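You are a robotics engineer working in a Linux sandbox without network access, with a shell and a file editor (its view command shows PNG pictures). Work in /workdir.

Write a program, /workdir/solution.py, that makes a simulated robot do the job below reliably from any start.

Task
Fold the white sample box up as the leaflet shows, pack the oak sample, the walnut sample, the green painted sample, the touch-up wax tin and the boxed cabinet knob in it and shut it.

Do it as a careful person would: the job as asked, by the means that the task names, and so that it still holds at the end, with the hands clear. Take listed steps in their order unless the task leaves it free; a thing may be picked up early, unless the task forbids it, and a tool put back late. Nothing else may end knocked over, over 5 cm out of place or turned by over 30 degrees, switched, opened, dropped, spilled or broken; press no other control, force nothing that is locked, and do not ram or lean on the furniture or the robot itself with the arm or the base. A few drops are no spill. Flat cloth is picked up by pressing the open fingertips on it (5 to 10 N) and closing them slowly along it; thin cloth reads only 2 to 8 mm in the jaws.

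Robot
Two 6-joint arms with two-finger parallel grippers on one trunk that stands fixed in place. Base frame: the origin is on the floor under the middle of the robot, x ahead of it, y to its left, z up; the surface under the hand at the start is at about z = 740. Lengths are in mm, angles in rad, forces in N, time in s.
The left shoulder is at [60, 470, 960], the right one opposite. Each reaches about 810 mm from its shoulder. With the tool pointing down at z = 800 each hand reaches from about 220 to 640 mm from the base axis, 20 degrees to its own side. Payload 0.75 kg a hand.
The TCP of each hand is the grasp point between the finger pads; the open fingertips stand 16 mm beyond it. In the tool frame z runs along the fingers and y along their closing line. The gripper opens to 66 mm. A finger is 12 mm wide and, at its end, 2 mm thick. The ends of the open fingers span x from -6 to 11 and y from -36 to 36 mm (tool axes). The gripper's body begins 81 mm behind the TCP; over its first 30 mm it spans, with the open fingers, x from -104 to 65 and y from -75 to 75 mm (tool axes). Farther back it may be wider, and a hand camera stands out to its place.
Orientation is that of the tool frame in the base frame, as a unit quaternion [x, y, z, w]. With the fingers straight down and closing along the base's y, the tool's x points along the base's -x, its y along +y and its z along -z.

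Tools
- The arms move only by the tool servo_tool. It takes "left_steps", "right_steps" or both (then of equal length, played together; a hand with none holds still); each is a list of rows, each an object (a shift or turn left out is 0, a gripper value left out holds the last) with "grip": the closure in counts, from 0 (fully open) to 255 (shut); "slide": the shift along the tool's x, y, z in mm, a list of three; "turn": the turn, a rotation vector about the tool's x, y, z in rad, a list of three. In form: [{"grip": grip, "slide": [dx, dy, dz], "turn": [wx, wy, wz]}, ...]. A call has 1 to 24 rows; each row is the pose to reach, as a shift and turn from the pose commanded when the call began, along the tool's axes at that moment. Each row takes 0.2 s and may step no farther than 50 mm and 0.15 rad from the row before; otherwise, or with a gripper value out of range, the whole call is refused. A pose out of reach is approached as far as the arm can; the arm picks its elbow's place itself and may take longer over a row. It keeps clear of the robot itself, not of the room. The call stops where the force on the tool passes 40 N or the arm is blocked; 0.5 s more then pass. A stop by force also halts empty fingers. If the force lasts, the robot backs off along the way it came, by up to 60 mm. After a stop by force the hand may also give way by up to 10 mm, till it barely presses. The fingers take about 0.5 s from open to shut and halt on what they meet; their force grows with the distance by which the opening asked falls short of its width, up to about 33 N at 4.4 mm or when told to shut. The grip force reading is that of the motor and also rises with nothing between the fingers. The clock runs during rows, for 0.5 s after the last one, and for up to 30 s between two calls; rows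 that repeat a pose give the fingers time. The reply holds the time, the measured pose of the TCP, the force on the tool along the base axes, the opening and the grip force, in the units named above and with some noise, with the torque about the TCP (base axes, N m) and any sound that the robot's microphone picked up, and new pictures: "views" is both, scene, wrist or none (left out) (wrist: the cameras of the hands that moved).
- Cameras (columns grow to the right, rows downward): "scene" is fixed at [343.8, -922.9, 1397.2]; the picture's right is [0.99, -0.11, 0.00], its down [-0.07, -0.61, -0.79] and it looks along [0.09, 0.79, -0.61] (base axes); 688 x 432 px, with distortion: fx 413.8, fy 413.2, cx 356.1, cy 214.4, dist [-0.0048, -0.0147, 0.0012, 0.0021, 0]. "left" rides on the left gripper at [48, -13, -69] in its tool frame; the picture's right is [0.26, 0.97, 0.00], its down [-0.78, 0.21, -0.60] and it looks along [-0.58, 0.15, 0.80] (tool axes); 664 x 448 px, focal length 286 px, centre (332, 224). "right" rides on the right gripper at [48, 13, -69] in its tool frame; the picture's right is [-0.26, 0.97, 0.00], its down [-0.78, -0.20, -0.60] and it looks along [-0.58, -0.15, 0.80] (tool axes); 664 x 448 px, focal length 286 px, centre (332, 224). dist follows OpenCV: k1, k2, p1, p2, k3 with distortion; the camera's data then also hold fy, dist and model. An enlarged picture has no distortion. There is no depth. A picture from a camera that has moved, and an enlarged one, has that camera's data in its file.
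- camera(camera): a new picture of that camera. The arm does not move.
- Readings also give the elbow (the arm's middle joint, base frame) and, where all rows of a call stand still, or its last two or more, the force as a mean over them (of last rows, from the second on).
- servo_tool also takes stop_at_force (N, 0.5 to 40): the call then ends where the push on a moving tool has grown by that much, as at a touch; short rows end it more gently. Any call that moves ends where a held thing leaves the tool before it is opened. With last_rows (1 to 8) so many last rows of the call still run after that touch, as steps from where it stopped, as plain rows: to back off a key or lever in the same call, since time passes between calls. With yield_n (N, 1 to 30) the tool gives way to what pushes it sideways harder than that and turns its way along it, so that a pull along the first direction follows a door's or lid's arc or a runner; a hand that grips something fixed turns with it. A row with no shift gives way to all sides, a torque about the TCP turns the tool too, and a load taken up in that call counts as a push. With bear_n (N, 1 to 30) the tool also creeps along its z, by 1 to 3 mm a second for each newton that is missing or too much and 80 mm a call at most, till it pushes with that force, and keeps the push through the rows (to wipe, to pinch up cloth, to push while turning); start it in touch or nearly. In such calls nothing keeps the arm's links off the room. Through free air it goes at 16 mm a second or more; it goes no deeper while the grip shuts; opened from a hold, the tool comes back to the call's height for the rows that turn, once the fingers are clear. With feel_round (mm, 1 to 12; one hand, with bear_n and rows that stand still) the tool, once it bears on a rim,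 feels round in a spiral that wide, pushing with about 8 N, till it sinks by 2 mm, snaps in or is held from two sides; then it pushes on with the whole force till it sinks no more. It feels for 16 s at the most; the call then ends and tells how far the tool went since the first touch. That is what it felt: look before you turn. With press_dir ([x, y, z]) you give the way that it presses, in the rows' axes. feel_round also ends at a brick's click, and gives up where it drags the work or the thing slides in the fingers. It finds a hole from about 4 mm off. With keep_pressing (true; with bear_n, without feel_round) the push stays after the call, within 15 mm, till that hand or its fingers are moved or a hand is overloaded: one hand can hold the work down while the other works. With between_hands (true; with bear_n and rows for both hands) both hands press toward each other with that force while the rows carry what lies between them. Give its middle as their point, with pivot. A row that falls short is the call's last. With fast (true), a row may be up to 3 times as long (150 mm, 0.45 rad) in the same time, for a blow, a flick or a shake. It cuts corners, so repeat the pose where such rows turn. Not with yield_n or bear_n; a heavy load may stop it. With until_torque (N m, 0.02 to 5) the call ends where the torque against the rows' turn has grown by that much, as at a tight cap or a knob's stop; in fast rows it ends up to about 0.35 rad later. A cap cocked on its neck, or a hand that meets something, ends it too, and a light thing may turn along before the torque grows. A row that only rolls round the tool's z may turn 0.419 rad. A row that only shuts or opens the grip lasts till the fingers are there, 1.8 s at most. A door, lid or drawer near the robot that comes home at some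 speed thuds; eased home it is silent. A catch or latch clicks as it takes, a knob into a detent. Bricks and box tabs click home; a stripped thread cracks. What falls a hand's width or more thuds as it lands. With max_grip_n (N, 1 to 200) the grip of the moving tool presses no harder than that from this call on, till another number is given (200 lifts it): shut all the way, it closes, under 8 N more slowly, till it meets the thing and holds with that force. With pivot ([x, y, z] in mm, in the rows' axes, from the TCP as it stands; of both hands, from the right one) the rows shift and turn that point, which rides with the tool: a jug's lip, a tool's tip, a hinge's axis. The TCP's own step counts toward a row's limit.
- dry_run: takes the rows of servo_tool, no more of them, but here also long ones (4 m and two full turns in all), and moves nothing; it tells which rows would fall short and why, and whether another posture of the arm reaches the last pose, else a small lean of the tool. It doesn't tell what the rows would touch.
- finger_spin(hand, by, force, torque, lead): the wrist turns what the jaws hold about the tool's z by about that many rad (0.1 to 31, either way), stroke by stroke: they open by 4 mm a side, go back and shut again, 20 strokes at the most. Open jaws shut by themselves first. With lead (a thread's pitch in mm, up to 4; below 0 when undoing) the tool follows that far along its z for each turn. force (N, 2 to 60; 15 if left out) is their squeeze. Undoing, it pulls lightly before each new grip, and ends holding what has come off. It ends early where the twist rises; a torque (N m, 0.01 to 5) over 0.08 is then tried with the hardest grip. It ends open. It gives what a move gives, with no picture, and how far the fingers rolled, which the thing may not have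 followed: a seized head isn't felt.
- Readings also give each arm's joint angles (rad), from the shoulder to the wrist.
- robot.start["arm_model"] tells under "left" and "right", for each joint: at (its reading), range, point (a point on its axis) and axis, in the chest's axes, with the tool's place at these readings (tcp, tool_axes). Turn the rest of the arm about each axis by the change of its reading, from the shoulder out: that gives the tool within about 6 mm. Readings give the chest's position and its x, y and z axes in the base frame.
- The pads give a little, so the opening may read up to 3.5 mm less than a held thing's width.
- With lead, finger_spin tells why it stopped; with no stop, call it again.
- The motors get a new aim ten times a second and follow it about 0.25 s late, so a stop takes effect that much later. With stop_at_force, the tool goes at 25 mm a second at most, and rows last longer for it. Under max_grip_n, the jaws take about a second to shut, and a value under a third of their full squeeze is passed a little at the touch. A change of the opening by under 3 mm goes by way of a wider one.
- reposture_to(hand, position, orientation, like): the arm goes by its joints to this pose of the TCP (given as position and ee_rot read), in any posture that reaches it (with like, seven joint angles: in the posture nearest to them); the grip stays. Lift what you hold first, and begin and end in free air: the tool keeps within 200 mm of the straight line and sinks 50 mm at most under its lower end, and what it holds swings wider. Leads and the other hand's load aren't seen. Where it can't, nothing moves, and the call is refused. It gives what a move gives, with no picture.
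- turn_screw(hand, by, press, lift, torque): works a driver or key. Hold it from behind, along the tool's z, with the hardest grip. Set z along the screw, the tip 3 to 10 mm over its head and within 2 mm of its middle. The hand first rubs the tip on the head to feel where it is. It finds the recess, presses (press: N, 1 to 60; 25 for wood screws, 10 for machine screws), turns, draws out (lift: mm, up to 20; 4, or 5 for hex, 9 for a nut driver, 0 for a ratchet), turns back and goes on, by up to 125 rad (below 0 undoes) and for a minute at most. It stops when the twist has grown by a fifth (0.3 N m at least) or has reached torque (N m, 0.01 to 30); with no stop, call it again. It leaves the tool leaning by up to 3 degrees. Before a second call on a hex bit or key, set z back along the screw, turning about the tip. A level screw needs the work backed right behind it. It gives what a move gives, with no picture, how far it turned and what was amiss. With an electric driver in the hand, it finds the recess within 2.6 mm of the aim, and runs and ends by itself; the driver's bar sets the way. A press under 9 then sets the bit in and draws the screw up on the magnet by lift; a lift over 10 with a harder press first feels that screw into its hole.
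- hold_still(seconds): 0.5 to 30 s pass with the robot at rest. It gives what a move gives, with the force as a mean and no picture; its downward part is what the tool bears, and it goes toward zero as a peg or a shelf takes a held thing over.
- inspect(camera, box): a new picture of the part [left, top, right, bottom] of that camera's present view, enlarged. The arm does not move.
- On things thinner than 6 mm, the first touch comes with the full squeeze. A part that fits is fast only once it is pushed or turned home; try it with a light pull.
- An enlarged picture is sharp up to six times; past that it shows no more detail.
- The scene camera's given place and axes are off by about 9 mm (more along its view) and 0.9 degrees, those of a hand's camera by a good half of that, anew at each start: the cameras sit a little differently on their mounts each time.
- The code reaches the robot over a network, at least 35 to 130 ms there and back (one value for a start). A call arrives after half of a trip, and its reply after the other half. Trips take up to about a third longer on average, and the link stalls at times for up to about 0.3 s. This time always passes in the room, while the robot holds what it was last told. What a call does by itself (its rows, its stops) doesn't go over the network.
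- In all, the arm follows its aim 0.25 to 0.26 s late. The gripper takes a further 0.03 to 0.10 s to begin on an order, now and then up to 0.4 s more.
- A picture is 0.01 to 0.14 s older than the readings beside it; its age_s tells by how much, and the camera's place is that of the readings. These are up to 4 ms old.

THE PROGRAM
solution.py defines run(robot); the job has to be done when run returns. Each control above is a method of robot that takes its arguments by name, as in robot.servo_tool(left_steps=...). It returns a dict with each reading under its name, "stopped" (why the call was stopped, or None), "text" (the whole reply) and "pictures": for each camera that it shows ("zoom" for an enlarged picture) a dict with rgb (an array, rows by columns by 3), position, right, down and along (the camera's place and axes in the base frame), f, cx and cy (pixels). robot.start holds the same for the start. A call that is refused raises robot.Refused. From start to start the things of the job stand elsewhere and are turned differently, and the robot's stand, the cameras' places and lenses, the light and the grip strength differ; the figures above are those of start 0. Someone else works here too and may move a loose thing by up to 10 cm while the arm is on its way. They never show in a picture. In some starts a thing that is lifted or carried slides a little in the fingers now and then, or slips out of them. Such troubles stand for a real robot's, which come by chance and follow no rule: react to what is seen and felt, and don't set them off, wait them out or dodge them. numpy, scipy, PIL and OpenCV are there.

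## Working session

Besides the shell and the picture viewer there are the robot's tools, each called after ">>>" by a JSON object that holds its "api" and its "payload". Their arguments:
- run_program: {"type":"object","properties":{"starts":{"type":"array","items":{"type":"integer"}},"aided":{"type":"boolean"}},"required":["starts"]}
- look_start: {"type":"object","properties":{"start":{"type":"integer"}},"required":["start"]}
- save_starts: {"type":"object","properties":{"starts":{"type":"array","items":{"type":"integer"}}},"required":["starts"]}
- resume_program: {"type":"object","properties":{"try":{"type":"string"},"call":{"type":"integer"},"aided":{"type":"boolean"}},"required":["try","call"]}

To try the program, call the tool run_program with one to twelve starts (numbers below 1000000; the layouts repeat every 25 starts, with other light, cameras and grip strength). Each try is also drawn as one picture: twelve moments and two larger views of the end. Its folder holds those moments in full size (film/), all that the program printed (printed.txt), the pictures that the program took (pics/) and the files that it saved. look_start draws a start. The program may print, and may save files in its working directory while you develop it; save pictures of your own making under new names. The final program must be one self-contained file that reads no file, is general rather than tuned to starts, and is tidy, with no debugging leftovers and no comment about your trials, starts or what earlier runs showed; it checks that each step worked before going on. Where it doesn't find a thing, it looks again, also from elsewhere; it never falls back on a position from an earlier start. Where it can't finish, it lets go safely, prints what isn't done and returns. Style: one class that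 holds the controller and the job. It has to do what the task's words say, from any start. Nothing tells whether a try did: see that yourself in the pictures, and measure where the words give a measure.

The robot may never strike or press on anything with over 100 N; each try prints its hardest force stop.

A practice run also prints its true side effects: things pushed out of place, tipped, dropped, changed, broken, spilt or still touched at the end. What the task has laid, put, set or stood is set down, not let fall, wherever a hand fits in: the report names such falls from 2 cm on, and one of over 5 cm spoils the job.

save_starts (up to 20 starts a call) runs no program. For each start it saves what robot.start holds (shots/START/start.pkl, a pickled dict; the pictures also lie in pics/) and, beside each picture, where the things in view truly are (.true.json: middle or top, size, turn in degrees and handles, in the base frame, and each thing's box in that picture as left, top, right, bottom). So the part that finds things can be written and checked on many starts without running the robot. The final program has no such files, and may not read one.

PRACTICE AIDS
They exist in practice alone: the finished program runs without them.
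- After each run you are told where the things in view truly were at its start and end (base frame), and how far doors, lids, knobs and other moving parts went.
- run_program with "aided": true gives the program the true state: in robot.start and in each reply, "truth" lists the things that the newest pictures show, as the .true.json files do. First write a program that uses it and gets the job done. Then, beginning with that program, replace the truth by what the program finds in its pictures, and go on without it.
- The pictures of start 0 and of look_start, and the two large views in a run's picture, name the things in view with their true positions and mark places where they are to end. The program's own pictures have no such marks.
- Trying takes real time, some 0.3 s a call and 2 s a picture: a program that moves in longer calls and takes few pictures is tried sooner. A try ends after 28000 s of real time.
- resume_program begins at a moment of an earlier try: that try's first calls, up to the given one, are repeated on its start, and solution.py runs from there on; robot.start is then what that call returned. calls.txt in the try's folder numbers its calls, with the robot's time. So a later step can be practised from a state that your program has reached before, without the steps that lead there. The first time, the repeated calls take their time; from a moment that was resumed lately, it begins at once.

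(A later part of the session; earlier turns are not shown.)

```bash
cd /workdir/dev; cat p0_head.py p1_motion.py
```

```text
"""Folds the flat sample box up, packs the five samples in it and shuts it."""
import re
from contextlib import contextmanager, suppress
from functools import partial
from itertools import product
from types import SimpleNamespace

import cv2
import numpy as np
from scipy.optimize import minimize
from scipy.spatial.distance import cdist
from scipy.spatial.transform import Rotation

HANDS = ("left", "right")
OTHER = {"left": "right", "right": "left"}
TABLE = 740.0
UP = np.array([0.0, 0.0, 1.0])
NO_FORCE = np.zeros(3)

# Arm: shoulders, signs of the joint readings, ranges, servo stiffness (N m/rad), friction (rad).
SHOULDER = {"left": np.array([60.0, 470, 960]), "right": np.array([60.0, -470, 960])}
JOINT_SIGN = {"left": np.array([-1.0, 1, 1, -1, 1, -1]), "right": np.ones(6)}
JOINT_LOW = np.array([-3.0, -1.78, 0.3, -3.0, -1.8, -3.0])
JOINT_HIGH = np.array([3.0, 1.2, 3.05, 3.0, 2.16, 3.0])
STIFFNESS = np.array([43.0, 265, 227, 78, 37, 10.4])
FRICTION = np.array([4.5, 11.0, 9.0, 3.5, 3.5, 6.0]) * 1e-3
TIP = np.array([2.5, 0.0, 16.0])
MIRROR = {"left": np.array([-1.0, 1, 1, -1, 1, -1]), "right": np.ones(6)}
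REST = {hand: MIRROR[hand] * [0.45, -0.35, 2.0, 0, 1.3, 0] for hand in HANDS}
ERROR_DOUBT = np.repeat([0.05, 0.005, 3, 0.008, 3.5], [6, 3, 3, 3, 3])
PEDESTAL_EDGE, PEDESTAL_TOP = 185.0, 833.0

# The hand cameras on their mounts (turn, place).
MOUNT = {"left": ([-0.5438, -0.4183, 1.2635], [47.8, -12.7, -69.1]),
         "right": ([-0.4482, -0.5823, 1.7595], [47.8, 12.7, -69.1])}
OPEN = 66.0

# The map of the table, and what a pixel's colour may stand for.
CELL = 4.0
GROUND = np.dstack(np.meshgrid(np.arange(60, 1000, CELL), np.arange(-800, 800, CELL), TABLE))
UNKNOWN, BARE, CARD, YELLOW, BROWN, GREEN, BLUE = range(7)

# The things to pack: colour, length, width and height.
THINGS = {"oak sample": (YELLOW, 72, 46, 19), "walnut sample": (BROWN, 72, 46, 19),
          "green painted sample": (GREEN, 72, 46, 19), "touch-up wax tin": (BROWN, 51, 51, 20),
          "boxed cabinet knob": (BLUE, 66, 44, 24)}

# Where things of each size go in the box: u, v and the way of their length.
SLOTS = {(72, 46, 19): [(58, -26, (0, 1)), (0, -26, (0, 1)), (-58, -26, (0, 1))],
         (66, 44, 24): [(26, 46, (1, 0))], (51, 51, 20): [(-52, 46, (0, 1))]}
CARRY_HEIGHT = 72.0

# Where both arms reach the box well: for its walls, for its lid's flaps, and to pack and shut it.
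FOLDING_PLACE, LID_PLACE, PACKING_PLACE = (420, -35), (420, -140), (386, -35)

# The leaflet stands like a tent: its width, its height and the lean of its face (degrees).
LEAFLET_WIDTH, LEAFLET_HEIGHT, LEAFLET_LEAN = 420.0, 280.0, 19.0

# The hand as balls in the tool frame: x, y, z, radius, and which way the ball goes as the fingers open.
HAND_BALLS = np.array(
    [(2.5, s * y, z, r, s) for s in (1, -1) for y, z, r in ((2, 11, 5), (5, -4, 10), (11, -28, 16), (17, -56, 21))]
    + [(x, y, -99, 19, 0) for x in (-14, 14) for y in (-60, -30, 0, 30, 60)]
    + [(0, 0, -125, 40, 0), (0, 0, -160, 36, 0), (0, 0, -200, 40, 0),
       (-80, 0, -108, 30, 0), (-45, 0, -115, 18, 0), (54, 0, -77, 20, 0)], float)


def mirrored(half):
    return half + [(-u, v) for u, v in half[::-1]]


# The blank, from the middle of its floor, with v towards the lid. For each panel: the panel that it
# hangs on, the middle of that crease, the way from the crease across the panel, and its outline.
PANELS = {
    "floor": (None, (0, 0), (0, 0), mirrored([(111.5, -91.5), (111.5, 91.5)])),
    "front": ("floor", (0, -91.5), (0, -1), mirrored([(113, -146.5), (113, -91.5)])),
    "top": ("front", (0, -146.5), (0, -1), mirrored([(108.6, -153.4), (108.6, -146.5)])),
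    "inner": ("top", (0, -153.4), (0, -1), mirrored(
        [(44, -206), (46, -209.1), (77, -209.1), (79, -206), (105.5, -206), (108.6, -153.4)])),
    "back": ("floor", (0, 91.5), (0, 1), mirrored([(111.5, 91.5), (111.5, 146.6)])),
    "lid": ("back", (0, 146.6), (0, 1), mirrored([(107.5, 146.6), (107.5, 319.7)])),
    "flap": ("lid", (0, 319.7), (0, 1), mirrored([(102.8, 319.7), (91, 368)])),
}
for side in (1, -1):
    PANELS["side", side] = ("floor", (111.5 * side, 0), (side, 0), [
        (u * side, v) for u, v in ((111.5, -90), (166.5, -90), (166.5, 90), (111.5, 90))][::side])
    PANELS["wing", side] = ("lid", (107 * side, 251), (side, 0), [(u * side, v) for u, v in (
        (107, 151.7), (120.1, 156.6), (131.3, 166.6), (141.6, 180.6), (154.5, 205.3), (154.5, 297), (107, 315))][::side])
    for end in (1, -1):
        PANELS["ear", side, end] = (("side", side), (139.5 * side, 88.2 * end), (0, end), [
            (u * side, v * end) for u, v in (
                (114.5, 88.2), (164.5, 88.2), (164.5, 128), (154.5, 148), (114.5, 148))][::side * end])

# For each flap that is pried up: whether the hand at the front does it, where along the crease,
# with which leans of the fingers (degrees), and how wide the flap is.
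FLAPS = {"inner": (True, (-15, 0), [(5, 0)], 52.6), "flap": (False, (20, 0), [(0, 0), (10, 0), (20, 0)], 48.3)}
for side in (1, -1):
    FLAPS["side", side] = (True, (0, -72), [(0, 10), (0, 18), (0, 27)], 55.0)
    FLAPS["wing", side] = (False, (0, 25), [(0, -10), (0, -18), (0, -27)], 47.5)
SIDES, WINGS = [("side", -1), ("side", 1)], [("wing", -1), ("wing", 1)]
EARS = [("ear", -1, 1), ("ear", 1, 1), ("ear", 1, -1), ("ear", -1, -1)]
FRONT_WALL = ["front", "top", "inner"]
LOCKED = {**dict.fromkeys(SIDES + EARS[2:] + ["front"], 90), "top": 83, "inner": 97}


def cos_sin(degrees):
    return np.cos(np.radians(degrees)), np.sin(np.radians(degrees))


def leaning(to_u, to_v):
    """The way of fingers that point down and lean by these angles (degrees)."""
    return np.array([np.tan(np.radians(to_u)), np.tan(np.radians(to_v)), -1])


def unit(v):
    v = np.asarray(v, float)
    return v / np.linalg.norm(v)


def turn(vector):
    return cv2.Rodrigues(np.asarray(vector, float))[0]


def turn_of(matrix):
    return Rotation.from_matrix(matrix).as_rotvec()


def rot_y(a):
    c, s = np.cos(a), np.sin(a)
    return np.array([[c, 0, s], [0, 1, 0], [-s, 0, c]])


def rot_z(a):
    c, s = np.cos(a), np.sin(a)
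    return np.array([[c, -s, 0], [s, c, 0], [0, 0, 1]])


def pose(rotation, position):
    result = np.eye(4)
    result[:3, :3], result[:3, 3] = rotation, position
    return result


def apply(transform, points):
    return np.asarray(points, float) @ transform[:3, :3].T + transform[:3, 3]


def blend(a, b, t):
    rotation = a[:3, :3] @ turn(t * turn_of(a[:3, :3].T @ b[:3, :3]))
    return pose(rotation, (1 - t) * a[:3, 3] + t * b[:3, 3])


def gap(a, b):
    """Distance and angle between two poses."""
    cosine = (np.sum(a[:3, :3] * b[:3, :3]) - 1) / 2
    return np.linalg.norm(a[:3, 3] - b[:3, 3]), np.arccos(np.clip(cosine, -1, 1))


def close(a, b, distance, angle):
    return np.all(np.less(gap(a, b), (distance, angle)))


def chain(hand, q):
    """The ideal arm at joint angles q: the TCP's pose, a point on each axis, and the axes."""
    waist = rot_z(q[0])
    elbow = SHOULDER[hand] + waist @ rot_y(q[1]) @ [59.55, 0, 300]
    forearm = waist @ rot_y(q[1] + q[2]) @ rot_z(q[3])
    wrist = elbow + 300 * forearm[:, 2]
    tool = forearm @ rot_y(q[4]) @ rot_z(q[5])
    points = np.array([SHOULDER[hand], SHOULDER[hand], elbow, wrist, wrist, wrist])
    axes = np.array([UP, waist[:, 1], waist[:, 1], forearm[:, 2], forearm[:, 1], tool[:, 2]])
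    return pose(tool, wrist + 199.7 * tool[:, 2]), points, axes


def postures(hand, tcp):
    """The ideal arm's joint angles that give this pose of the TCP."""
    wrist = tcp[:3, 3] - 199.7 * tcp[:3, 2] - SHOULDER[hand]
    upper, crook = np.hypot(59.55, 300), np.arctan2(59.55, 300)
    cosine = (wrist @ wrist - upper ** 2 - 300 ** 2) / (600 * upper)
    if abs(cosine) > 1:
        return []
    bend, waist = np.arccos(cosine), np.arctan2(wrist[1], wrist[0])
    shoulder = (np.arctan2(np.hypot(wrist[0], wrist[1]), wrist[2]) - crook
                - np.arctan2(300 * np.sin(bend), upper + 300 * cosine))
    m = (rot_z(waist) @ rot_y(shoulder + bend + crook)).T @ tcp[:3, :3]
    return [np.array([waist, shoulder, bend + crook, np.arctan2(s * m[1, 2], s * m[0, 2]),
                      s * np.arccos(np.clip(m[2, 2], -1, 1)), np.arctan2(s * m[2, 1], -s * m[2, 0])])
            for s in (1, -1)]


def pointing(hand, place, out=0, side=0, roll=0):
    """A pose with the fingers down, leant away from the shoulder and sideways, and rolled (degrees)."""
    away, mirror = unit((place - SHOULDER[hand]) * [1, 1, 0]), MIRROR[hand][0]
    left = np.cross(UP, away)
    lean = turn(np.radians(side * mirror * away - out * left))
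    return pose(lean @ np.array([-away, left, -UP]).T @ rot_z(np.radians(roll * mirror)), place)


def folded(angles):
    """The pose of each panel in the box's frame, with the creases bent by these angles (degrees)."""
    poses = {None: np.eye(4)}
    for name, (parent, crease, way, _) in PANELS.items():
        rotation = turn(np.radians(angles.get(name, 0.0)) * np.array([way[1], -way[0], 0.0]))
        point = np.array([*crease, 1.5])
        poses[name] = poses[parent] @ pose(rotation, point - rotation @ point)
    return poses


def card_points(angles):
    """Points all over the panels that stand off the table, in the box's frame."""
    poses, points = folded(angles), [[(0, 0, -500)]]
    for name, panel in PANELS.items():
        spans = [np.linspace(a, b, int((b - a) / 14) + 2) for a, b in zip(np.min(panel[3], 0), np.max(panel[3], 0))]
        placed = apply(poses[name], list(product(*spans, [1.5])))
        points.append(placed[placed[:, 2] > 8])
    return np.vstack(points)


def holding_places(step):
    """Where on the blank the other hand may hold it down during a step."""
    if step in EARS:
        return list(product((-40, 0, 40), (-50 * step[2], -75 * step[2])))
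    if step in WINGS:
        return list(product((0, -30 * step[1], -60 * step[1]), (175, 190, 210)))
    return list(product((-50, -20, 0), (190, 210)) if step == "flap" else product((-30, 0, 30), (50, 75)))


def panel_chart():
    """A chart of the flat blank that holds the number of the panel at each half millimetre."""
    chart = np.zeros((1600, 1600), np.uint8)
    for number, panel in enumerate(PANELS.values(), 1):
        cv2.fillPoly(chart, [np.int32(np.multiply(panel[3], 2) + 800.5)], number)
    return chart


def panel_at(points):
    index = np.int32(np.clip(points[:, :2] * 2 + 800.5, 0, 1599))
    return CHART[index[:, 1], index[:, 0]]


def rim_points():
    """Points along the rims of all panels and the slots: rows of the panel's index, u, v and the way out."""
    rims = [(index, panel[3]) for index, panel in enumerate(PANELS.values())]
    rims += [(0, [(u, -86.7), (u, -82.3), (u + 37, -82.3), (u + 37, -86.7)]) for u in (-80, 43)]
    rows = []
    for index, rim in rims:
        for a, b in zip(np.array(rim), np.roll(rim, -1, axis=0)):
            count, way = int(np.linalg.norm(b - a) / 5), unit(b - a)
            rows += [(index, *(a + (b - a) * (k + 0.5) / count), way[1], -way[0]) for k in range(count)]
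    return np.array(rows)


def thing_points(name):
    """Points all over the top of a thing, in its own frame."""
    _, length, width, height = THINGS[name]
    if length == width:
        return coloured_corners(name) * [1.16, 1.16, 1]
    return np.array(list(product(np.linspace(-length, length, 8) / 2, np.linspace(-width, width, 5) / 2, [height])))


def coloured_corners(name):
    """The corners of the coloured part of a thing; of the tin that is the label on its lid."""
    _, length, width, height = THINGS[name]
    if length == width:
        return np.array([rot_z(angle) @ [0.43 * width, 0, height] for angle in np.arange(0, 2 * np.pi, 0.4)])
    return np.array(list(product((-length / 2, length / 2), (-width / 2, width / 2), (0, height))))


def alike(name, place):
    """The poses in which a thing looks the same as in this one."""
    if THINGS[name][1] == THINGS[name][2]:
        return [pose(rot_z(k * np.pi / 6), place[:3, 3]) for k in range(12)]
    return [place, place @ pose(rot_z(np.pi), 0)]


def gripping(place, manner, rise=0, opening=0):
    """A point for jaws round a thing, pitched along its length and rolled as the manner says (degrees)."""
    pitch, roll = np.radians(manner)
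    return place @ pose(rot_y(np.pi - pitch) @ rot_z(roll), [7 * pitch, 0, 5.5 + rise]), opening, NO_FORCE


def hovering(place, manner):
    """A point before a grip, from which the hand's camera sees the whole thing."""
    return gripping(place, manner, 15)[0] @ pose(np.eye(3), [20, 0, -85]), OPEN, NO_FORCE


def title(name):
    if name in FRONT_WALL + ["flap"]:
        return "the lid's flap" if name == "flap" else "the front wall"
    end = "" if name not in EARS else "back " if name[2] > 0 else "front "
    return f"the {'far' if name[1] > 0 else 'near'} {end}{name[0]}"


def sample(image, pixels, interpolation=cv2.INTER_LINEAR):
    return cv2.remap(image, np.float32(pixels), None, interpolation)


def cell_of(points):
    """Where points lie on the map of the table: column and row."""
    return (np.asarray(points)[..., :2] - GROUND[0, 0, :2]) / CELL


def best_match(chart, shapes, ring, turns, allowed):
    """The turn and the place at which some shapes, and not the ring round them, cover most of a map."""
    half = int((max(np.linalg.norm(shape, axis=1).max() for shape in shapes) + ring) / CELL) + 1
    best = (-np.inf,)
    for angle in turns:
        inside = np.zeros((2 * half + 1,) * 2, np.uint8)
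        for shape in shapes:
            cv2.fillPoly(inside, [np.int32(shape @ rot_z(angle)[:2, :2].T / CELL + half + 0.5)], 1)
        pattern = 2.0 * inside - (cv2.distanceTransform(1 - inside, cv2.DIST_L2, 3) <= ring / CELL)
        score = np.where(allowed, cv2.filter2D(chart, -1, pattern, borderType=cv2.BORDER_CONSTANT), -np.inf)
        if score.max() > best[0]:
            best = score.max(), angle, GROUND.reshape(-1, 3)[score.argmax()]
    return best[1:]


CHART, RIMS = panel_chart(), rim_points()


class Unfinished(Exception):
    """A step of the job could not be done."""


class BoxPacker:
    """The controller and the job."""

    def __init__(self, robot):
        self.robot, self.reading = robot, robot.start
        # Per arm: joint offsets, turn and shift of its base, turn and shift of its camera.
        self.errors = {hand: np.zeros(18) for hand in HANDS}
        # Per arm: how its true command differs from the record (6) and how its joints sag (4).
        self.lag = {hand: np.zeros(10) for hand in HANDS}
        self.lag_doubt = {hand: np.eye(10) * 0.01 ** 2 for hand in HANDS}
        self.aim, self.sent, self.lead, self.trim, self.push = {}, {}, {}, {}, {}
        self.opening = {hand: self.reading[hand + "_opening"] for hand in HANDS}
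        for hand in HANDS:
            self.take_over(hand)
        self.box, self.angles = pose(np.eye(3), [400, 0, TABLE]), dict.fromkeys(PANELS, 0.0)
        self.back, self.front = HANDS
        self.table_colour, self.fingers, self.things = {}, {}, {}
        self.table = self.leaflet = None
        self.clicks, self.locked, self.lid_up = 0, False, False

    # ------------------------------------------------------------------ arms

    def read_tcp(self, hand):
        return pose(Rotation.from_quat(self.reading[hand + "_ee_rot"]).as_matrix(),
                    self.reading[hand + "_position"])

    def read_joints(self, hand):
        """The joint readings, refined with the finer reading of the TCP's pose."""
        q = np.delete(self.reading[hand + "_joint angles"], 2) * JOINT_SIGN[hand]
        tcp, points, axes = chain(hand, q)
        read = self.read_tcp(hand)
        jacobian = np.hstack([np.cross(axes, tcp[:3, 3] - points) / 0.12, axes / 8e-4]).T
        miss = np.r_[(read[:3, 3] - tcp[:3, 3]) / 0.12, turn_of(read[:3, :3] @ tcp[:3, :3].T) / 8e-4]
        return q + np.linalg.solve(jacobian.T @ jacobian + np.eye(6) / 6e-4 ** 2, jacobian.T @ miss)

    def take_over(self, hand):
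        """Begins the record of what the arm is told at the place where it is."""
        self.aim[hand] = self.read_joints(hand)
        self.sent[hand] = chain(hand, self.aim[hand])[0]
        self.lead[hand], self.trim[hand], self.push[hand] = np.zeros(6), np.zeros(6), np.zeros(3)
        model = self.lag_model(hand, self.aim[hand])
        reset = np.eye(10)
        reset[:6] = np.hstack([np.zeros((6, 6)), -np.linalg.lstsq(model[:, :6], model[:, 6:], rcond=0.01)[0]])
        self.lag[hand] = reset @ self.lag[hand]
        self.lag_doubt[hand] = reset @ self.lag_doubt[hand] @ reset.T + np.diag([0.02] * 3 + [0.008] * 3 + [0] * 4) ** 2

    @staticmethod
    def lag_model(hand, q):
        """How each term of an arm's lag shows in its joints."""
        tcp, points, axes = chain(hand, q)
        jacobian = np.hstack([axes, np.cross(axes, [400, 0, 850] - points) / 1000]).T
        sag = np.cross(axes, apply(tcp, [0, 0, -110]) - points)[:, 2] / [1, 400, 300, 90, 90, 1]
        return np.hstack([np.linalg.solve(jacobian.T @ jacobian + 1e-4 * np.eye(6), jacobian.T), np.diag(sag)[:, 1:5]])

    def learn_lag(self, hand):
        """Updates the lag of an arm that rests in free air; returns the miss that this leaves unexplained."""
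        model, doubt = self.lag_model(hand, self.aim[hand]), self.lag_doubt[hand]
        miss = self.aim[hand] - self.read_joints(hand)
        noise = (np.diag([2, 3, 3, 4, 4, 5]) ** 2 + model[:, 3:6] @ model[:, 3:6].T) * 1e-6
        gain = doubt @ model.T @ np.linalg.inv(model @ doubt @ model.T + noise)
        step = gain @ (miss + self.trim[hand])
        self.lag[hand] += step
        self.lag_doubt[hand] = doubt - gain @ model @ doubt + np.diag([8] * 3 + [3] * 3 + [0] * 4) ** 2 * 1e-8
        return miss - model @ step

    @staticmethod
    def base_error(hand, errors):
        rotation = turn(errors[6:9])
        return pose(rotation, SHOULDER[hand] - rotation @ SHOULDER[hand] + errors[9:12])

    def tip_at(self, hand, q, errors=None):
        """The true pose of the point between the fingertips at the joint readings q."""
        errors = self.errors[hand] if errors is None else errors
        return self.base_error(hand, errors) @ chain(hand, q + errors[:6])[0] @ pose(np.eye(3), TIP)

    def tip(self, hand):
        return self.tip_at(hand, self.read_joints(hand))

    def jaws(self, hand):
        return self.reading[hand + "_opening"]

    def solve(self, hand, tip, near=None):
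        """The joint readings that put the fingertips at a pose, or None."""
        errors = self.errors[hand]
        tcp = np.linalg.inv(self.base_error(hand, errors)) @ tip @ pose(np.eye(3), -TIP)
        options = [(q - errors[:6] + np.pi) % (2 * np.pi) - np.pi for q in postures(hand, tcp)]
        if not options:
            return None
        q = options[0] if near is None else min(options, key=lambda q: np.abs(q - near).sum())
        return q if np.all(q > JOINT_LOW) and np.all(q < JOINT_HIGH) else None

    def play(self, tracks, views="none", **options):
        """Plays rows of (joint angles, opening, force at the tip), leading each joint by its friction."""
        commands = {}
        for hand, track in tracks.items():
            commands[hand] = [(self.sent[hand], self.opening[hand])]
            for q, opening, force in track:
                self.lead[hand] = np.clip(self.lead[hand] + 6 * (q - self.aim[hand]), -FRICTION, FRICTION)
                tcp, points, axes = chain(hand, q)
                strain = np.cross(axes, apply(tcp, TIP) - points) @ force / 1000 / STIFFNESS
                ahead = self.lead[hand] + self.trim[hand] + self.lag_model(hand, q) @ self.lag[hand] + strain
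                commands[hand].append((chain(hand, q + ahead)[0], opening))
                self.aim[hand], self.opening[hand], self.push[hand] = q, opening, force
        rows = []
        for i in range(1, len(commands[hand])):
            steps = [gap(c[i - 1][0], c[i][0]) for c in commands.values()]
            parts = 1 + int(max(max(length / 49, angle / 0.147) for length, angle in steps))
            rows += [{hand: (blend(c[i - 1][0], c[i][0], k / parts), c[i][1]) for hand, c in commands.items()}
                     for k in range(1, parts + 1)]
        while rows:
            count = 1
            while count < min(24, len(rows)) and all(gap(self.sent[h], rows[count][h][0])[1] < 2.5 for h in tracks):
                count += 1
            batch, rows = rows[:count], rows[count:]
            steps = {}
            for hand in tracks:
                back = np.linalg.inv(self.sent[hand])
                steps[hand + "_steps"] = [
                    {"slide": (back @ tcp)[:3, 3].tolist(), "turn": turn_of((back @ tcp)[:3, :3]).tolist(),
                     "grip": int(np.clip(round(255 * (1 - opening / 66)), 0, 255))}
                    for tcp, opening in (row[hand] for row in batch)]
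                self.sent[hand] = batch[-1][hand][0]
            try:
                self.reading = self.robot.servo_tool(views="none" if rows else views, **steps, **options)
                self.clicks += self.reading["text"].partition("heard")[2].count("click")
                ended_short = re.search(rf"out of reach[^(]*\b{len(batch)} \(", self.reading["text"])
                trouble = self.reading["stopped"] or ended_short and "out of reach"
                halted = HANDS if self.reading["stopped"] else tracks
            except self.robot.Refused as refusal:
                trouble, halted = refusal, tracks
            if trouble:
                for hand in halted:
                    self.take_over(hand)
                raise Unfinished(f"a move ended early: {trouble}")

    def move(self, ways, speed=60, **options):
        """Takes the fingertips along straight lines through points of (pose, opening, force)."""
        state = {h: (self.tip_at(h, self.aim[h]), self.push[h]) for h in ways}
        tracks = {hand: [] for hand in ways}
        for goals in zip(*ways.values()):
            goals = dict(zip(ways, goals))
            length, angle = np.max([gap(state[hand][0], goal[0]) for hand, goal in goals.items()], axis=0)
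            count = max(1, round(length / speed / 0.2), round(angle / min(0.12, speed / 600)))
            for hand, (tip, opening, force) in goals.items():
                for t in np.arange(1, count + 1) / count:
                    near = tracks[hand][-1][0] if tracks[hand] else self.aim[hand]
                    q = self.solve(hand, blend(state[hand][0], tip, t), near)
                    if q is None:
                        raise Unfinished(f"the {hand} hand cannot reach {tip[:3, 3].round()}")
                    tracks[hand].append((q, opening, (1 - t) * state[hand][1] + t * force))
                state[hand] = (tip, force)
        self.play(tracks, **options)

    def go(self, hand, points, speed=60, **options):
        self.move({hand: points}, speed, **options)

    def wait(self, seconds):
        self.reading = self.robot.hold_still(seconds=seconds)

    def lift(self, hand, height=85):
        """Lets a hand ease off and rise to this height over the table, if it is lower."""
        tip = self.tip_at(hand, self.aim[hand])
        if tip[2, 3] < TABLE + height - 10:
            risen = pose(tip[:3, :3], [*tip[:2, 3], TABLE + height])
            self.go(hand, [(tip, self.opening[hand], NO_FORCE), (risen, self.opening[hand], NO_FORCE)], 100)

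    def swing_joints(self, ends, openings):
        """Takes the arms to these joint angles, in free air."""
        count = 2
        for hand, q in ends.items():
            tips = [self.tip_at(hand, p) for p in np.linspace(self.aim[hand], q, 9)]
            length, angle = 8 * np.max([gap(a, b) for a, b in zip(tips, tips[1:])], axis=0)
            count = max(count, int(length / 42) + 1, int(angle / 0.135) + 1)
            self.trim[hand] = np.zeros(6)
        shares = np.r_[np.arange(1, count) / count, 1 - 0.25 / count, 1]
        self.play({hand: [(self.aim[hand] + t * (q - self.aim[hand]), openings[hand], NO_FORCE) for t in shares]
                   for hand, q in ends.items()})
        for hand in ends:
            self.learn_lag(hand)

    def settle(self, hand, within=0.8):
        """Brings a hand that is in free air to its aim."""
        for _ in range(4):
            length, angle = gap(self.tip(hand), self.tip_at(hand, self.aim[hand]))
            if length < within and angle < within / 130:
                break
            miss = self.aim[hand] - self.read_joints(hand)
            astray = np.abs(miss) > [8e-4, 8e-4, 1e-3, 2e-3, 2e-3, 4e-3]
            lead = np.where(astray, np.sign(miss) * FRICTION, self.lead[hand])
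            rest = self.learn_lag(hand) * astray * np.where(lead == self.lead[hand], 0.8, 0.3)
            self.trim[hand], self.lead[hand] = self.trim[hand] + np.clip(rest, -0.008, 0.008), lead
            self.play({hand: [(self.aim[hand], self.opening[hand], self.push[hand])]})

    def at(self, place, fingers, across, opening=0.0, force=(0, 0, 0)):
        """A point of a way, from the box's frame: the tip's place, the tool's z and y, opening, force."""
        z, x = unit(self.box[:3, :3] @ fingers), unit(self.box[:3, :3] @ np.cross(across, fingers))
        return pose(np.array([x, np.cross(z, x), z]).T, apply(self.box, place)), opening, self.box[:3, :3] @ force
```

```bash
cd /workdir/dev; cat p2_plan.py p3_see.py
```

```text
    # ------------------------------------------------------------------ keeping clear

    def balls(self, hand, q, opening, as_read=False):
        """The hand and the forearm as rows of x, y, z, radius; the first eight are the fingers."""
        errors = np.zeros(18) if as_read else self.errors[hand]
        tcp, points, _ = chain(hand, q + errors[:6])
        centres = np.vstack([apply(tcp, HAND_BALLS[:, :3] + np.outer(HAND_BALLS[:, 4], [0, opening / 2, 0])),
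                             np.linspace(points[3], points[2], 7)[1:]])
        return np.c_[apply(self.base_error(hand, errors), centres), np.r_[HAND_BALLS[:, 3], [34] * 6]]

    @staticmethod
    def apart(a, b):
        """The room between a set of balls and another set of balls or points."""
        return np.min(cdist(a[:, :3], b[:, :3]) - a[:, 3:] - (b[:, 3] if b.shape[1] > 3 else 0))

    def leaflet_room(self, points):
        """How far points are from the leaflet."""
        if self.leaflet is None:
            return np.full(len(points), np.inf)
        (x, y, z), (cos, sin) = apply(np.linalg.inv(self.leaflet), points).T, cos_sin(LEAFLET_LEAN)
        return np.max([z * sin - x * cos, np.abs(y) - LEAFLET_WIDTH / 2, z - LEAFLET_HEIGHT], axis=0)

    def on_table(self, point):
        """How far a point is inside the table's edge."""
        return np.inf if self.table is None else cv2.pointPolygonTest(self.table, point[:2].tolist(), True)

    @staticmethod
    def pedestal_room(balls):
        beyond = balls[:, [0, 2]] - [PEDESTAL_EDGE, PEDESTAL_TOP]
        return np.min(np.linalg.norm(np.maximum(beyond, 0), axis=1) + np.minimum(beyond.max(axis=1), 0) - balls[:, 3])

    def room(self, balls):
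        """The room between an arm and the pedestal, the table or the leaflet."""
        return min(self.pedestal_room(balls), np.min(self.leaflet_room(balls[:, :3]) - balls[:, 3]) - 8,
                   np.min(balls[8:, 2] - balls[8:, 3]) - TABLE)

    def obstacles(self, but=None):
        """Points on the standing card and on the things."""
        return np.vstack([apply(self.box, card_points(self.angles))]
                         + [apply(place, thing_points(name)) for name, place in self.things.items() if name != but])

    def survey(self, hand, points):
        """The balls that an arm sweeps through these points and its least margin, or None if out of reach."""
        swept, margin, q = [], np.inf, None
        for tip, opening, _ in points:
            last, q = q, self.solve(hand, tip, q)
            if q is None or last is not None and np.abs(q - last).max() > 2:
                return None
            swept.append(self.balls(hand, q, opening))
            margin = min(margin, self.room(swept[-1]), 100 * (q[2] - 0.75), 100 * (q[4] - 0.25),
                         100 * np.min(np.r_[q - JOINT_LOW, JOINT_HIGH - q]),
                         self.pedestal_room(self.balls(hand, q, opening, as_read=True)) - 2,
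                         *(self.on_table(ball) - 3 for ball in swept[-1][:8:4] if ball[2] < TABLE + 12))
        return np.vstack(swept), margin

    def margin(self, hand, points):
        found = self.survey(hand, points)
        return found[1] if found else -100

    def holding_pose(self, hand, places, swept, shapes):
        """The place and the lean with which a hand holds the card down farthest from all else."""
        card = apply(self.box, np.vstack([card_points({**self.angles, **shape}) for shape in shapes]))
        options = []
        for place, lean, veer, roll in product(places, (20, 30, 38, 46), (-30, 0, 30), (-90, -45, 0, 45, 90)):
            away = np.array([*place, 0]) - apply(np.linalg.inv(self.box), SHOULDER[hand])
            away = rot_z(np.radians(veer)) @ unit(away * [1, 1, 0])
            fingers, across = away * np.tan(np.radians(lean)) - UP, rot_z(np.radians(90 + roll)) @ away
            found = self.survey(hand, [self.at((*place, z), fingers, across) for z in (5, 60)])
            if found:
                margin = min(2 * found[1], self.apart(found[0], swept), 3 * self.apart(found[0], card), 45)
                options.append((margin - 0.2 * lean - 0.03 * (abs(veer) + abs(roll)), place, fingers, across))
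        if not options:
            raise Unfinished(f"the {hand} hand cannot hold the box down")
        return max(options, key=lambda option: option[0])

    def route_room(self, route, card):
        """The least room that the arms have on the legs of a route."""
        least, now = np.inf, dict(self.aim)
        for leg in route:
            for t in np.linspace(0.1, 1, 10):
                balls = {h: self.balls(h, q + t * (leg.get(h, q) - q), self.opening[h]) for h, q in now.items()}
                least = min(least, self.apart(*balls.values()) - 8,
                            *(min(self.room(balls[h]), self.apart(balls[h], card)) for h in leg))
            now.update(leg)
        return least

    def travel(self, ends, openings):
        """Takes the arms through free air to these joint angles, one giving way if need be."""
        routes = [[ends]]
        for hand in ends:
            other, mine = OTHER[hand], {hand: ends[hand]}
            then = [{other: ends[other]}] if other in ends else []
            high = {hand: (self.aim[hand] + ends[hand]) / 2 + [0, -0.25, 0, 0, 0.2, 0]}
            routes += [[mine] + then, [high, mine] + then]
            if not self.push[other].any():
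                routes += [[{other: REST[other]}, mine] + then, [{other: REST[other]}, high, mine] + then]
        card, best = self.obstacles(), (-np.inf, None)
        for route in sorted(routes, key=len):
            room = self.route_room(route, card)
            if room > best[0] + 2:
                best = room, route
            if room > 10:
                break
        for leg in best[1]:
            self.swing_joints(leg, {**self.opening, **openings})

    def swing(self, goals):
        """Takes the hands through free air to points of (pose, opening, force)."""
        ends = {hand: self.solve(hand, goal[0]) for hand, goal in goals.items()}
        if any(q is None for q in ends.values()):
            raise Unfinished("a hand cannot reach")
        self.travel(ends, {hand: goal[1] for hand, goal in goals.items()})

    def rest(self, *hands):
        self.travel({hand: REST[hand] for hand in hands}, dict.fromkeys(hands, OPEN))

    # ------------------------------------------------------------------ pictures

    def camera_at(self, hand, q):
        errors, (rotation, place) = self.errors[hand], MOUNT[hand]
        return self.tip_at(hand, q) @ pose(turn(errors[12:15]) @ turn(rotation), place + errors[15:18] - TIP)

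    def project(self, view, points):
        """Where points show in a view; those behind the camera land far outside it."""
        camera = self.camera_at(view.hand, view.q)
        local = (points - camera[:3, 3]) @ camera[:3, :3]
        return np.where(local[..., 2:] > 15, local[..., :2] / np.maximum(local[..., 2:], 15) * view.f + view.centre, -999)

    def pictures(self, *hands):
        """Views from the cameras of hands that are at rest in free air."""
        self.play({hand: [(self.aim[hand], OPEN, NO_FORCE)] for hand in hands}, views="wrist")
        shots = self.reading["pictures"]
        return [SimpleNamespace(hand=hand, q=self.read_joints(hand), rgb=shots[hand]["rgb"], f=shots[hand]["f"],
                                centre=np.array([shots[hand]["cx"], shots[hand]["cy"]]) - 0.5, kinds=None,
                                other=(OTHER[hand], self.read_joints(OTHER[hand]), self.opening[OTHER[hand]]))
                for hand in hands]

    @staticmethod
    def colours(view, blur=1.0):
        """How warm, how red and how light each pixel is."""
        red, green, blue = np.log(cv2.GaussianBlur(np.float32(view.rgb), (0, 0), blur) + 8).transpose(2, 0, 1)
        return np.dstack([red - blue, red - green - 0.36 * (red - blue), green])

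    def learn_camera(self, views):
        """Learns from some views of one camera the table's colour and what the open fingers hide."""
        hand, colours = views[0].hand, np.array([self.colours(view) for view in views])
        lit = colours[colours[..., 2] > np.percentile(colours[..., 2], 95) - 1]
        self.table_colour[hand] = table = np.median(lit[lit[:, 0] > np.percentile(lit[:, 0], 90) - 0.12], axis=0)
        light = np.percentile([view.rgb[..., 0] for view in views], 75, axis=0)
        dark = cv2.morphologyEx(np.uint8(light > 0.72 * np.exp(table[2])), cv2.MORPH_OPEN, np.ones((3, 3))) == 0
        parts = cv2.connectedComponents(np.uint8(dark))[1]
        self.fingers[hand] = dark & np.isin(parts, parts[-1])
        for view in views:
            view.kinds = None

    def kinds(self, view):
        """What each pixel of a view shows, by its colour next to the table's."""
        if view.kinds is None:
            hidden, balls = np.uint8(self.fingers[view.hand]), self.balls(*view.other)
            camera = self.camera_at(view.hand, view.q)
            pixels = np.moveaxis(np.indices(hidden.shape)[::-1], 0, 2)
            rays = np.dstack([(pixels - view.centre) / view.f, np.ones(hidden.shape)]) @ camera[:3, :3].T
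            fall = max(camera[2, 3] - PEDESTAL_TOP, 10)
            hidden[camera[0, 3] + rays[..., 0] * fall / np.maximum(-rays[..., 2], 1e-6) < PEDESTAL_EDGE + 5] = 1
            local = apply(np.linalg.inv(camera), balls[:, :3])
            for pixel, radius, place in zip(self.project(view, balls[:, :3]), balls[:, 3] + 4, local):
                if place[2] > 0.45 * np.linalg.norm(place) and place[2] > 30:
                    cv2.circle(hidden, np.int32(pixel), int(view.f * radius / place[2] * 1.15), 1, -1)
            view.clear = cv2.erode(1 - hidden, np.ones((7, 7)), borderValue=0)
            warm, red, light = (self.colours(view) - self.table_colour[view.hand]).transpose(2, 0, 1)
            view.kinds = view.clear * np.uint8(np.select(
                [warm < -0.68, red < -0.1, (red > 0.045) & (warm > -0.25), light < -0.9, warm > 0.09, warm > -0.15,
                 (warm < -0.25) & (light > -0.45)], [BLUE, GREEN, BROWN, UNKNOWN, YELLOW, BARE, CARD], UNKNOWN))
        return view.kinds

    def from_above(self, view):
        """What a view shows at each cell of the map of the table."""
        return sample(self.kinds(view), self.project(view, GROUND), cv2.INTER_NEAREST)

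    # ------------------------------------------------------------------ seeing the box

    def panel_poses(self):
        poses = folded(self.angles)
        return self.box @ np.array([poses[name] for name in PANELS])

    def first_card(self, eye, points):
        """At what share of the way from the eye to each point the line of sight meets card."""
        nearest = np.full(len(points), np.inf)
        for number, back in enumerate(np.linalg.inv(self.panel_poses()), 1):
            start, ways = apply(back, eye), (points - eye) @ back[:3, :3].T
            share = (1.5 - start[2]) / (ways[:, 2] + 1e-9)
            hit = (share > 0) & (panel_at(start + share[:, None] * ways) == number)
            nearest[hit] = np.minimum(nearest, share)[hit]
        return nearest

    def rims_in_view(self, view, panels):
        """The rim points where a white face should end against a brown cut edge, a shaded outer face or the table."""
        rim = RIMS[np.isin(RIMS[:, 0], [list(PANELS).index(name) for name in panels])]
        index, eye = rim[:, 0].astype(int), self.camera_at(view.hand, view.q)[:3, 3]
        poses = self.panel_poses()[index]
        height = np.sum((eye - poses[:, :3, 3]) * poses[:, :3, 2], axis=1) - 1.5
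        local = np.c_[rim[:, 1:3], 3.0 * (height > 0), np.ones(len(rim))]
        points, out = np.einsum("nij,nj->ni", poses[:, :3], local), np.einsum("nij,nj->ni", poses[:, :3, :2], rim[:, 3:])
        distance = np.linalg.norm(eye - points, axis=1)
        pixels = self.project(view, points)
        along = self.project(view, points + np.cross(out, poses[:, :3, 2])) - pixels
        scale = np.linalg.norm(along, axis=1) + 1e-9
        normals = along[:, ::-1] * [1, -1] / scale[:, None]
        breadth = np.sum(normals * (self.project(view, points + out) - pixels), axis=1)
        cut = (panel_at(rim[:, 1:3] + 2.4 * rim[:, 3:]) == 0) | (index == 0) & (np.abs(rim[:, 1]) < 90) & (
            np.abs(rim[:, 2]) < 88)
        cut_shows = cut & (3 * np.sum(out * (eye - points), axis=1) / distance ** 2 * view.f > 1.2)
        beyond = points + out * 2.4 + poses[:, :3, 2] * np.where(height > 0, -1.5, 1.5)[:, None]
        inside = points - out * (4 / (np.abs(breadth) + 0.05))[:, None]
        stands_out = np.where(height > 0, cut_shows | np.isinf(self.first_card(eye, beyond)) | cut & (index == 0),
                              poses[:, 2, 2] < -0.3)
        shows = (stands_out & (np.abs(breadth) > 0.15)
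                 & (self.first_card(eye, points) > 1 - 3 / distance) & (self.first_card(eye, inside) > 1 - 3 / distance)
                 & (sample(view.clear, pixels[None], cv2.INTER_NEAREST)[0] > 0))
        return SimpleNamespace(index=index[shows], local=local[shows], pixels=pixels[shows],
                               normals=(normals * np.sign(breadth)[:, None])[shows],
                               weights=np.minimum(1, scale / 2)[shows] * np.where(cut, 1, 0.3)[shows])

    def find_rims(self, view, reach, panels=PANELS):
        """Looks across each rim point for the end of the white, up to so many pixels away."""
        self.kinds(view)
        rims = self.rims_in_view(view, panels)
        rims.offsets, rims.found = np.zeros(len(rims.index)), np.zeros(len(rims.index), bool)
        if len(rims.index):
            steps = np.arange(-reach - 3, reach + 3.1, 0.5)
            lines = rims.pixels[:, None] + rims.normals[:, None] * steps[:, None]
            along, image = (rims.normals[:, ::-1] * [1, -1])[:, None], np.float32(view.rgb) + 8
            red, green, blue = (sum(sample(image, lines + k * along) for k in (-2, 0, 2)) / 3 + 1).transpose(2, 0, 1)
            clear, table = sample(view.clear, lines, cv2.INTER_NEAREST) > 0, self.table_colour[view.hand]
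            warm = np.log(red / blue) - table[0]
            likely = (clear[:, :-12] & clear[:, 12:] & (warm[:, :-12] < -0.25) & (warm[:, 9:-3] > warm[:, :-12] + 0.04)
                      & (np.log(green[:, :-12]) > table[2] - 0.7))
            drop = likely * np.minimum(0.5, (blue[:, 3:-9] - blue[:, 9:-3]) / blue[:, :-12])
            steps, rows, slope = steps[6:-6], np.arange(len(lines)), blue[:, 5:-7] - blue[:, 7:-5]
            at = np.argmax(drop * (1 - 0.5 * np.abs(steps) / reach), axis=1)
            rims.found = drop[rows, at] > 0.14
            for _ in range(4):
                at = np.clip(at, 1, len(steps) - 2)
                before, peak, after = around = np.array([slope[rows, at + k] for k in (-1, 0, 1)])
                rims.offsets = steps[at] + np.clip((before - after) / (4 * (before - 2 * peak + after) - 1e-6), -0.5, 0.5)
                at += np.argmax(around, axis=0) - 1
        rims.targets = rims.pixels + rims.normals * rims.offsets[:, None]
        return rims

    def agreement(self, views, panels=PANELS, reach=2.5):
        """How much of these panels' rims is found where it should be, and how much should show."""
        rims = [self.find_rims(view, reach, panels) for view in views]
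        return (sum(r.weights @ (r.found & (np.abs(r.offsets) < reach - 0.4)) for r in rims),
                sum(r.weights.sum() for r in rims))

    def fit(self, views, reaches, creases=(), panels=PANELS, arms=False):
        """Fits the box's pose, some creases and, if asked, the errors of the arms to the rims in the views."""
        box, angles = self.box, dict(self.angles)
        doubt = np.r_[20, 20, 0.1, [6.0] * len(creases), np.tile(ERROR_DOUBT, 2 * arms)]
        state = np.r_[np.zeros(3 + len(creases)), *(self.errors[hand] / ERROR_DOUBT for hand in HANDS if arms)]

        def misses(state):
            x = state * doubt
            self.box = pose(rot_z(x[2]) @ box[:3, :3], box[:3, 3] + [x[0], x[1], 0])
            self.angles.update({name: angles[name] + change for name, change in zip(creases, x[3:])})
            if arms:
                self.errors = dict(zip(HANDS, x[-36:].reshape(2, 18)))
            poses = self.panel_poses()[:, :3]
            return np.concatenate(
                [np.sum((self.project(view, np.einsum("nij,nj->ni", poses[r.index], r.local)) - r.targets) * r.normals, 1)
                 for view, r in zip(views, rims)])

        for reach in reaches:
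            rims = [self.find_rims(view, reach, panels) for view in views]
            weights = np.concatenate([r.weights * r.found / 4 for r in rims])
            miss, spread = misses(state), max(reach / 5, 0.7)
            slopes = np.array([misses(state + step) - miss for step in np.eye(len(state)) / 1000]).T * 1000
            change = np.zeros(len(state))
            for _ in range(5):
                weighted = slopes.T * weights / (spread ** 2 + (miss + slopes @ change) ** 2)
                change = -np.linalg.solve(weighted @ slopes + np.eye(len(state)), weighted @ miss + state)
            state = state + change
            misses(state)

    def match_box(self, views, turns, distance):
        """Finds the box roughly, by its outline on the map, within these turns and this distance."""
        eye = self.camera_at(views[0].hand, views[0].q)[:3, 3]
        chart = sum(np.float32(kinds == CARD) - (kinds == BARE) for kinds in map(self.from_above, views))
        shapes = []
        for placed, panel in zip(self.panel_poses(), PANELS.values()):
            ways = apply(placed, [(*corner, 1.5) for corner in panel[3]]) - eye
            shapes.append((eye + ways * (TABLE - eye[2]) / ways[:, 2:] - self.box[:3, 3])[:, :2])
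        near = np.linalg.norm(GROUND - self.box[:3, 3], axis=2) < distance
        angle, place = best_match(np.sign(chart), shapes, 30, turns, near)
        self.box = pose(rot_z(angle) @ self.box[:3, :3], place)
```

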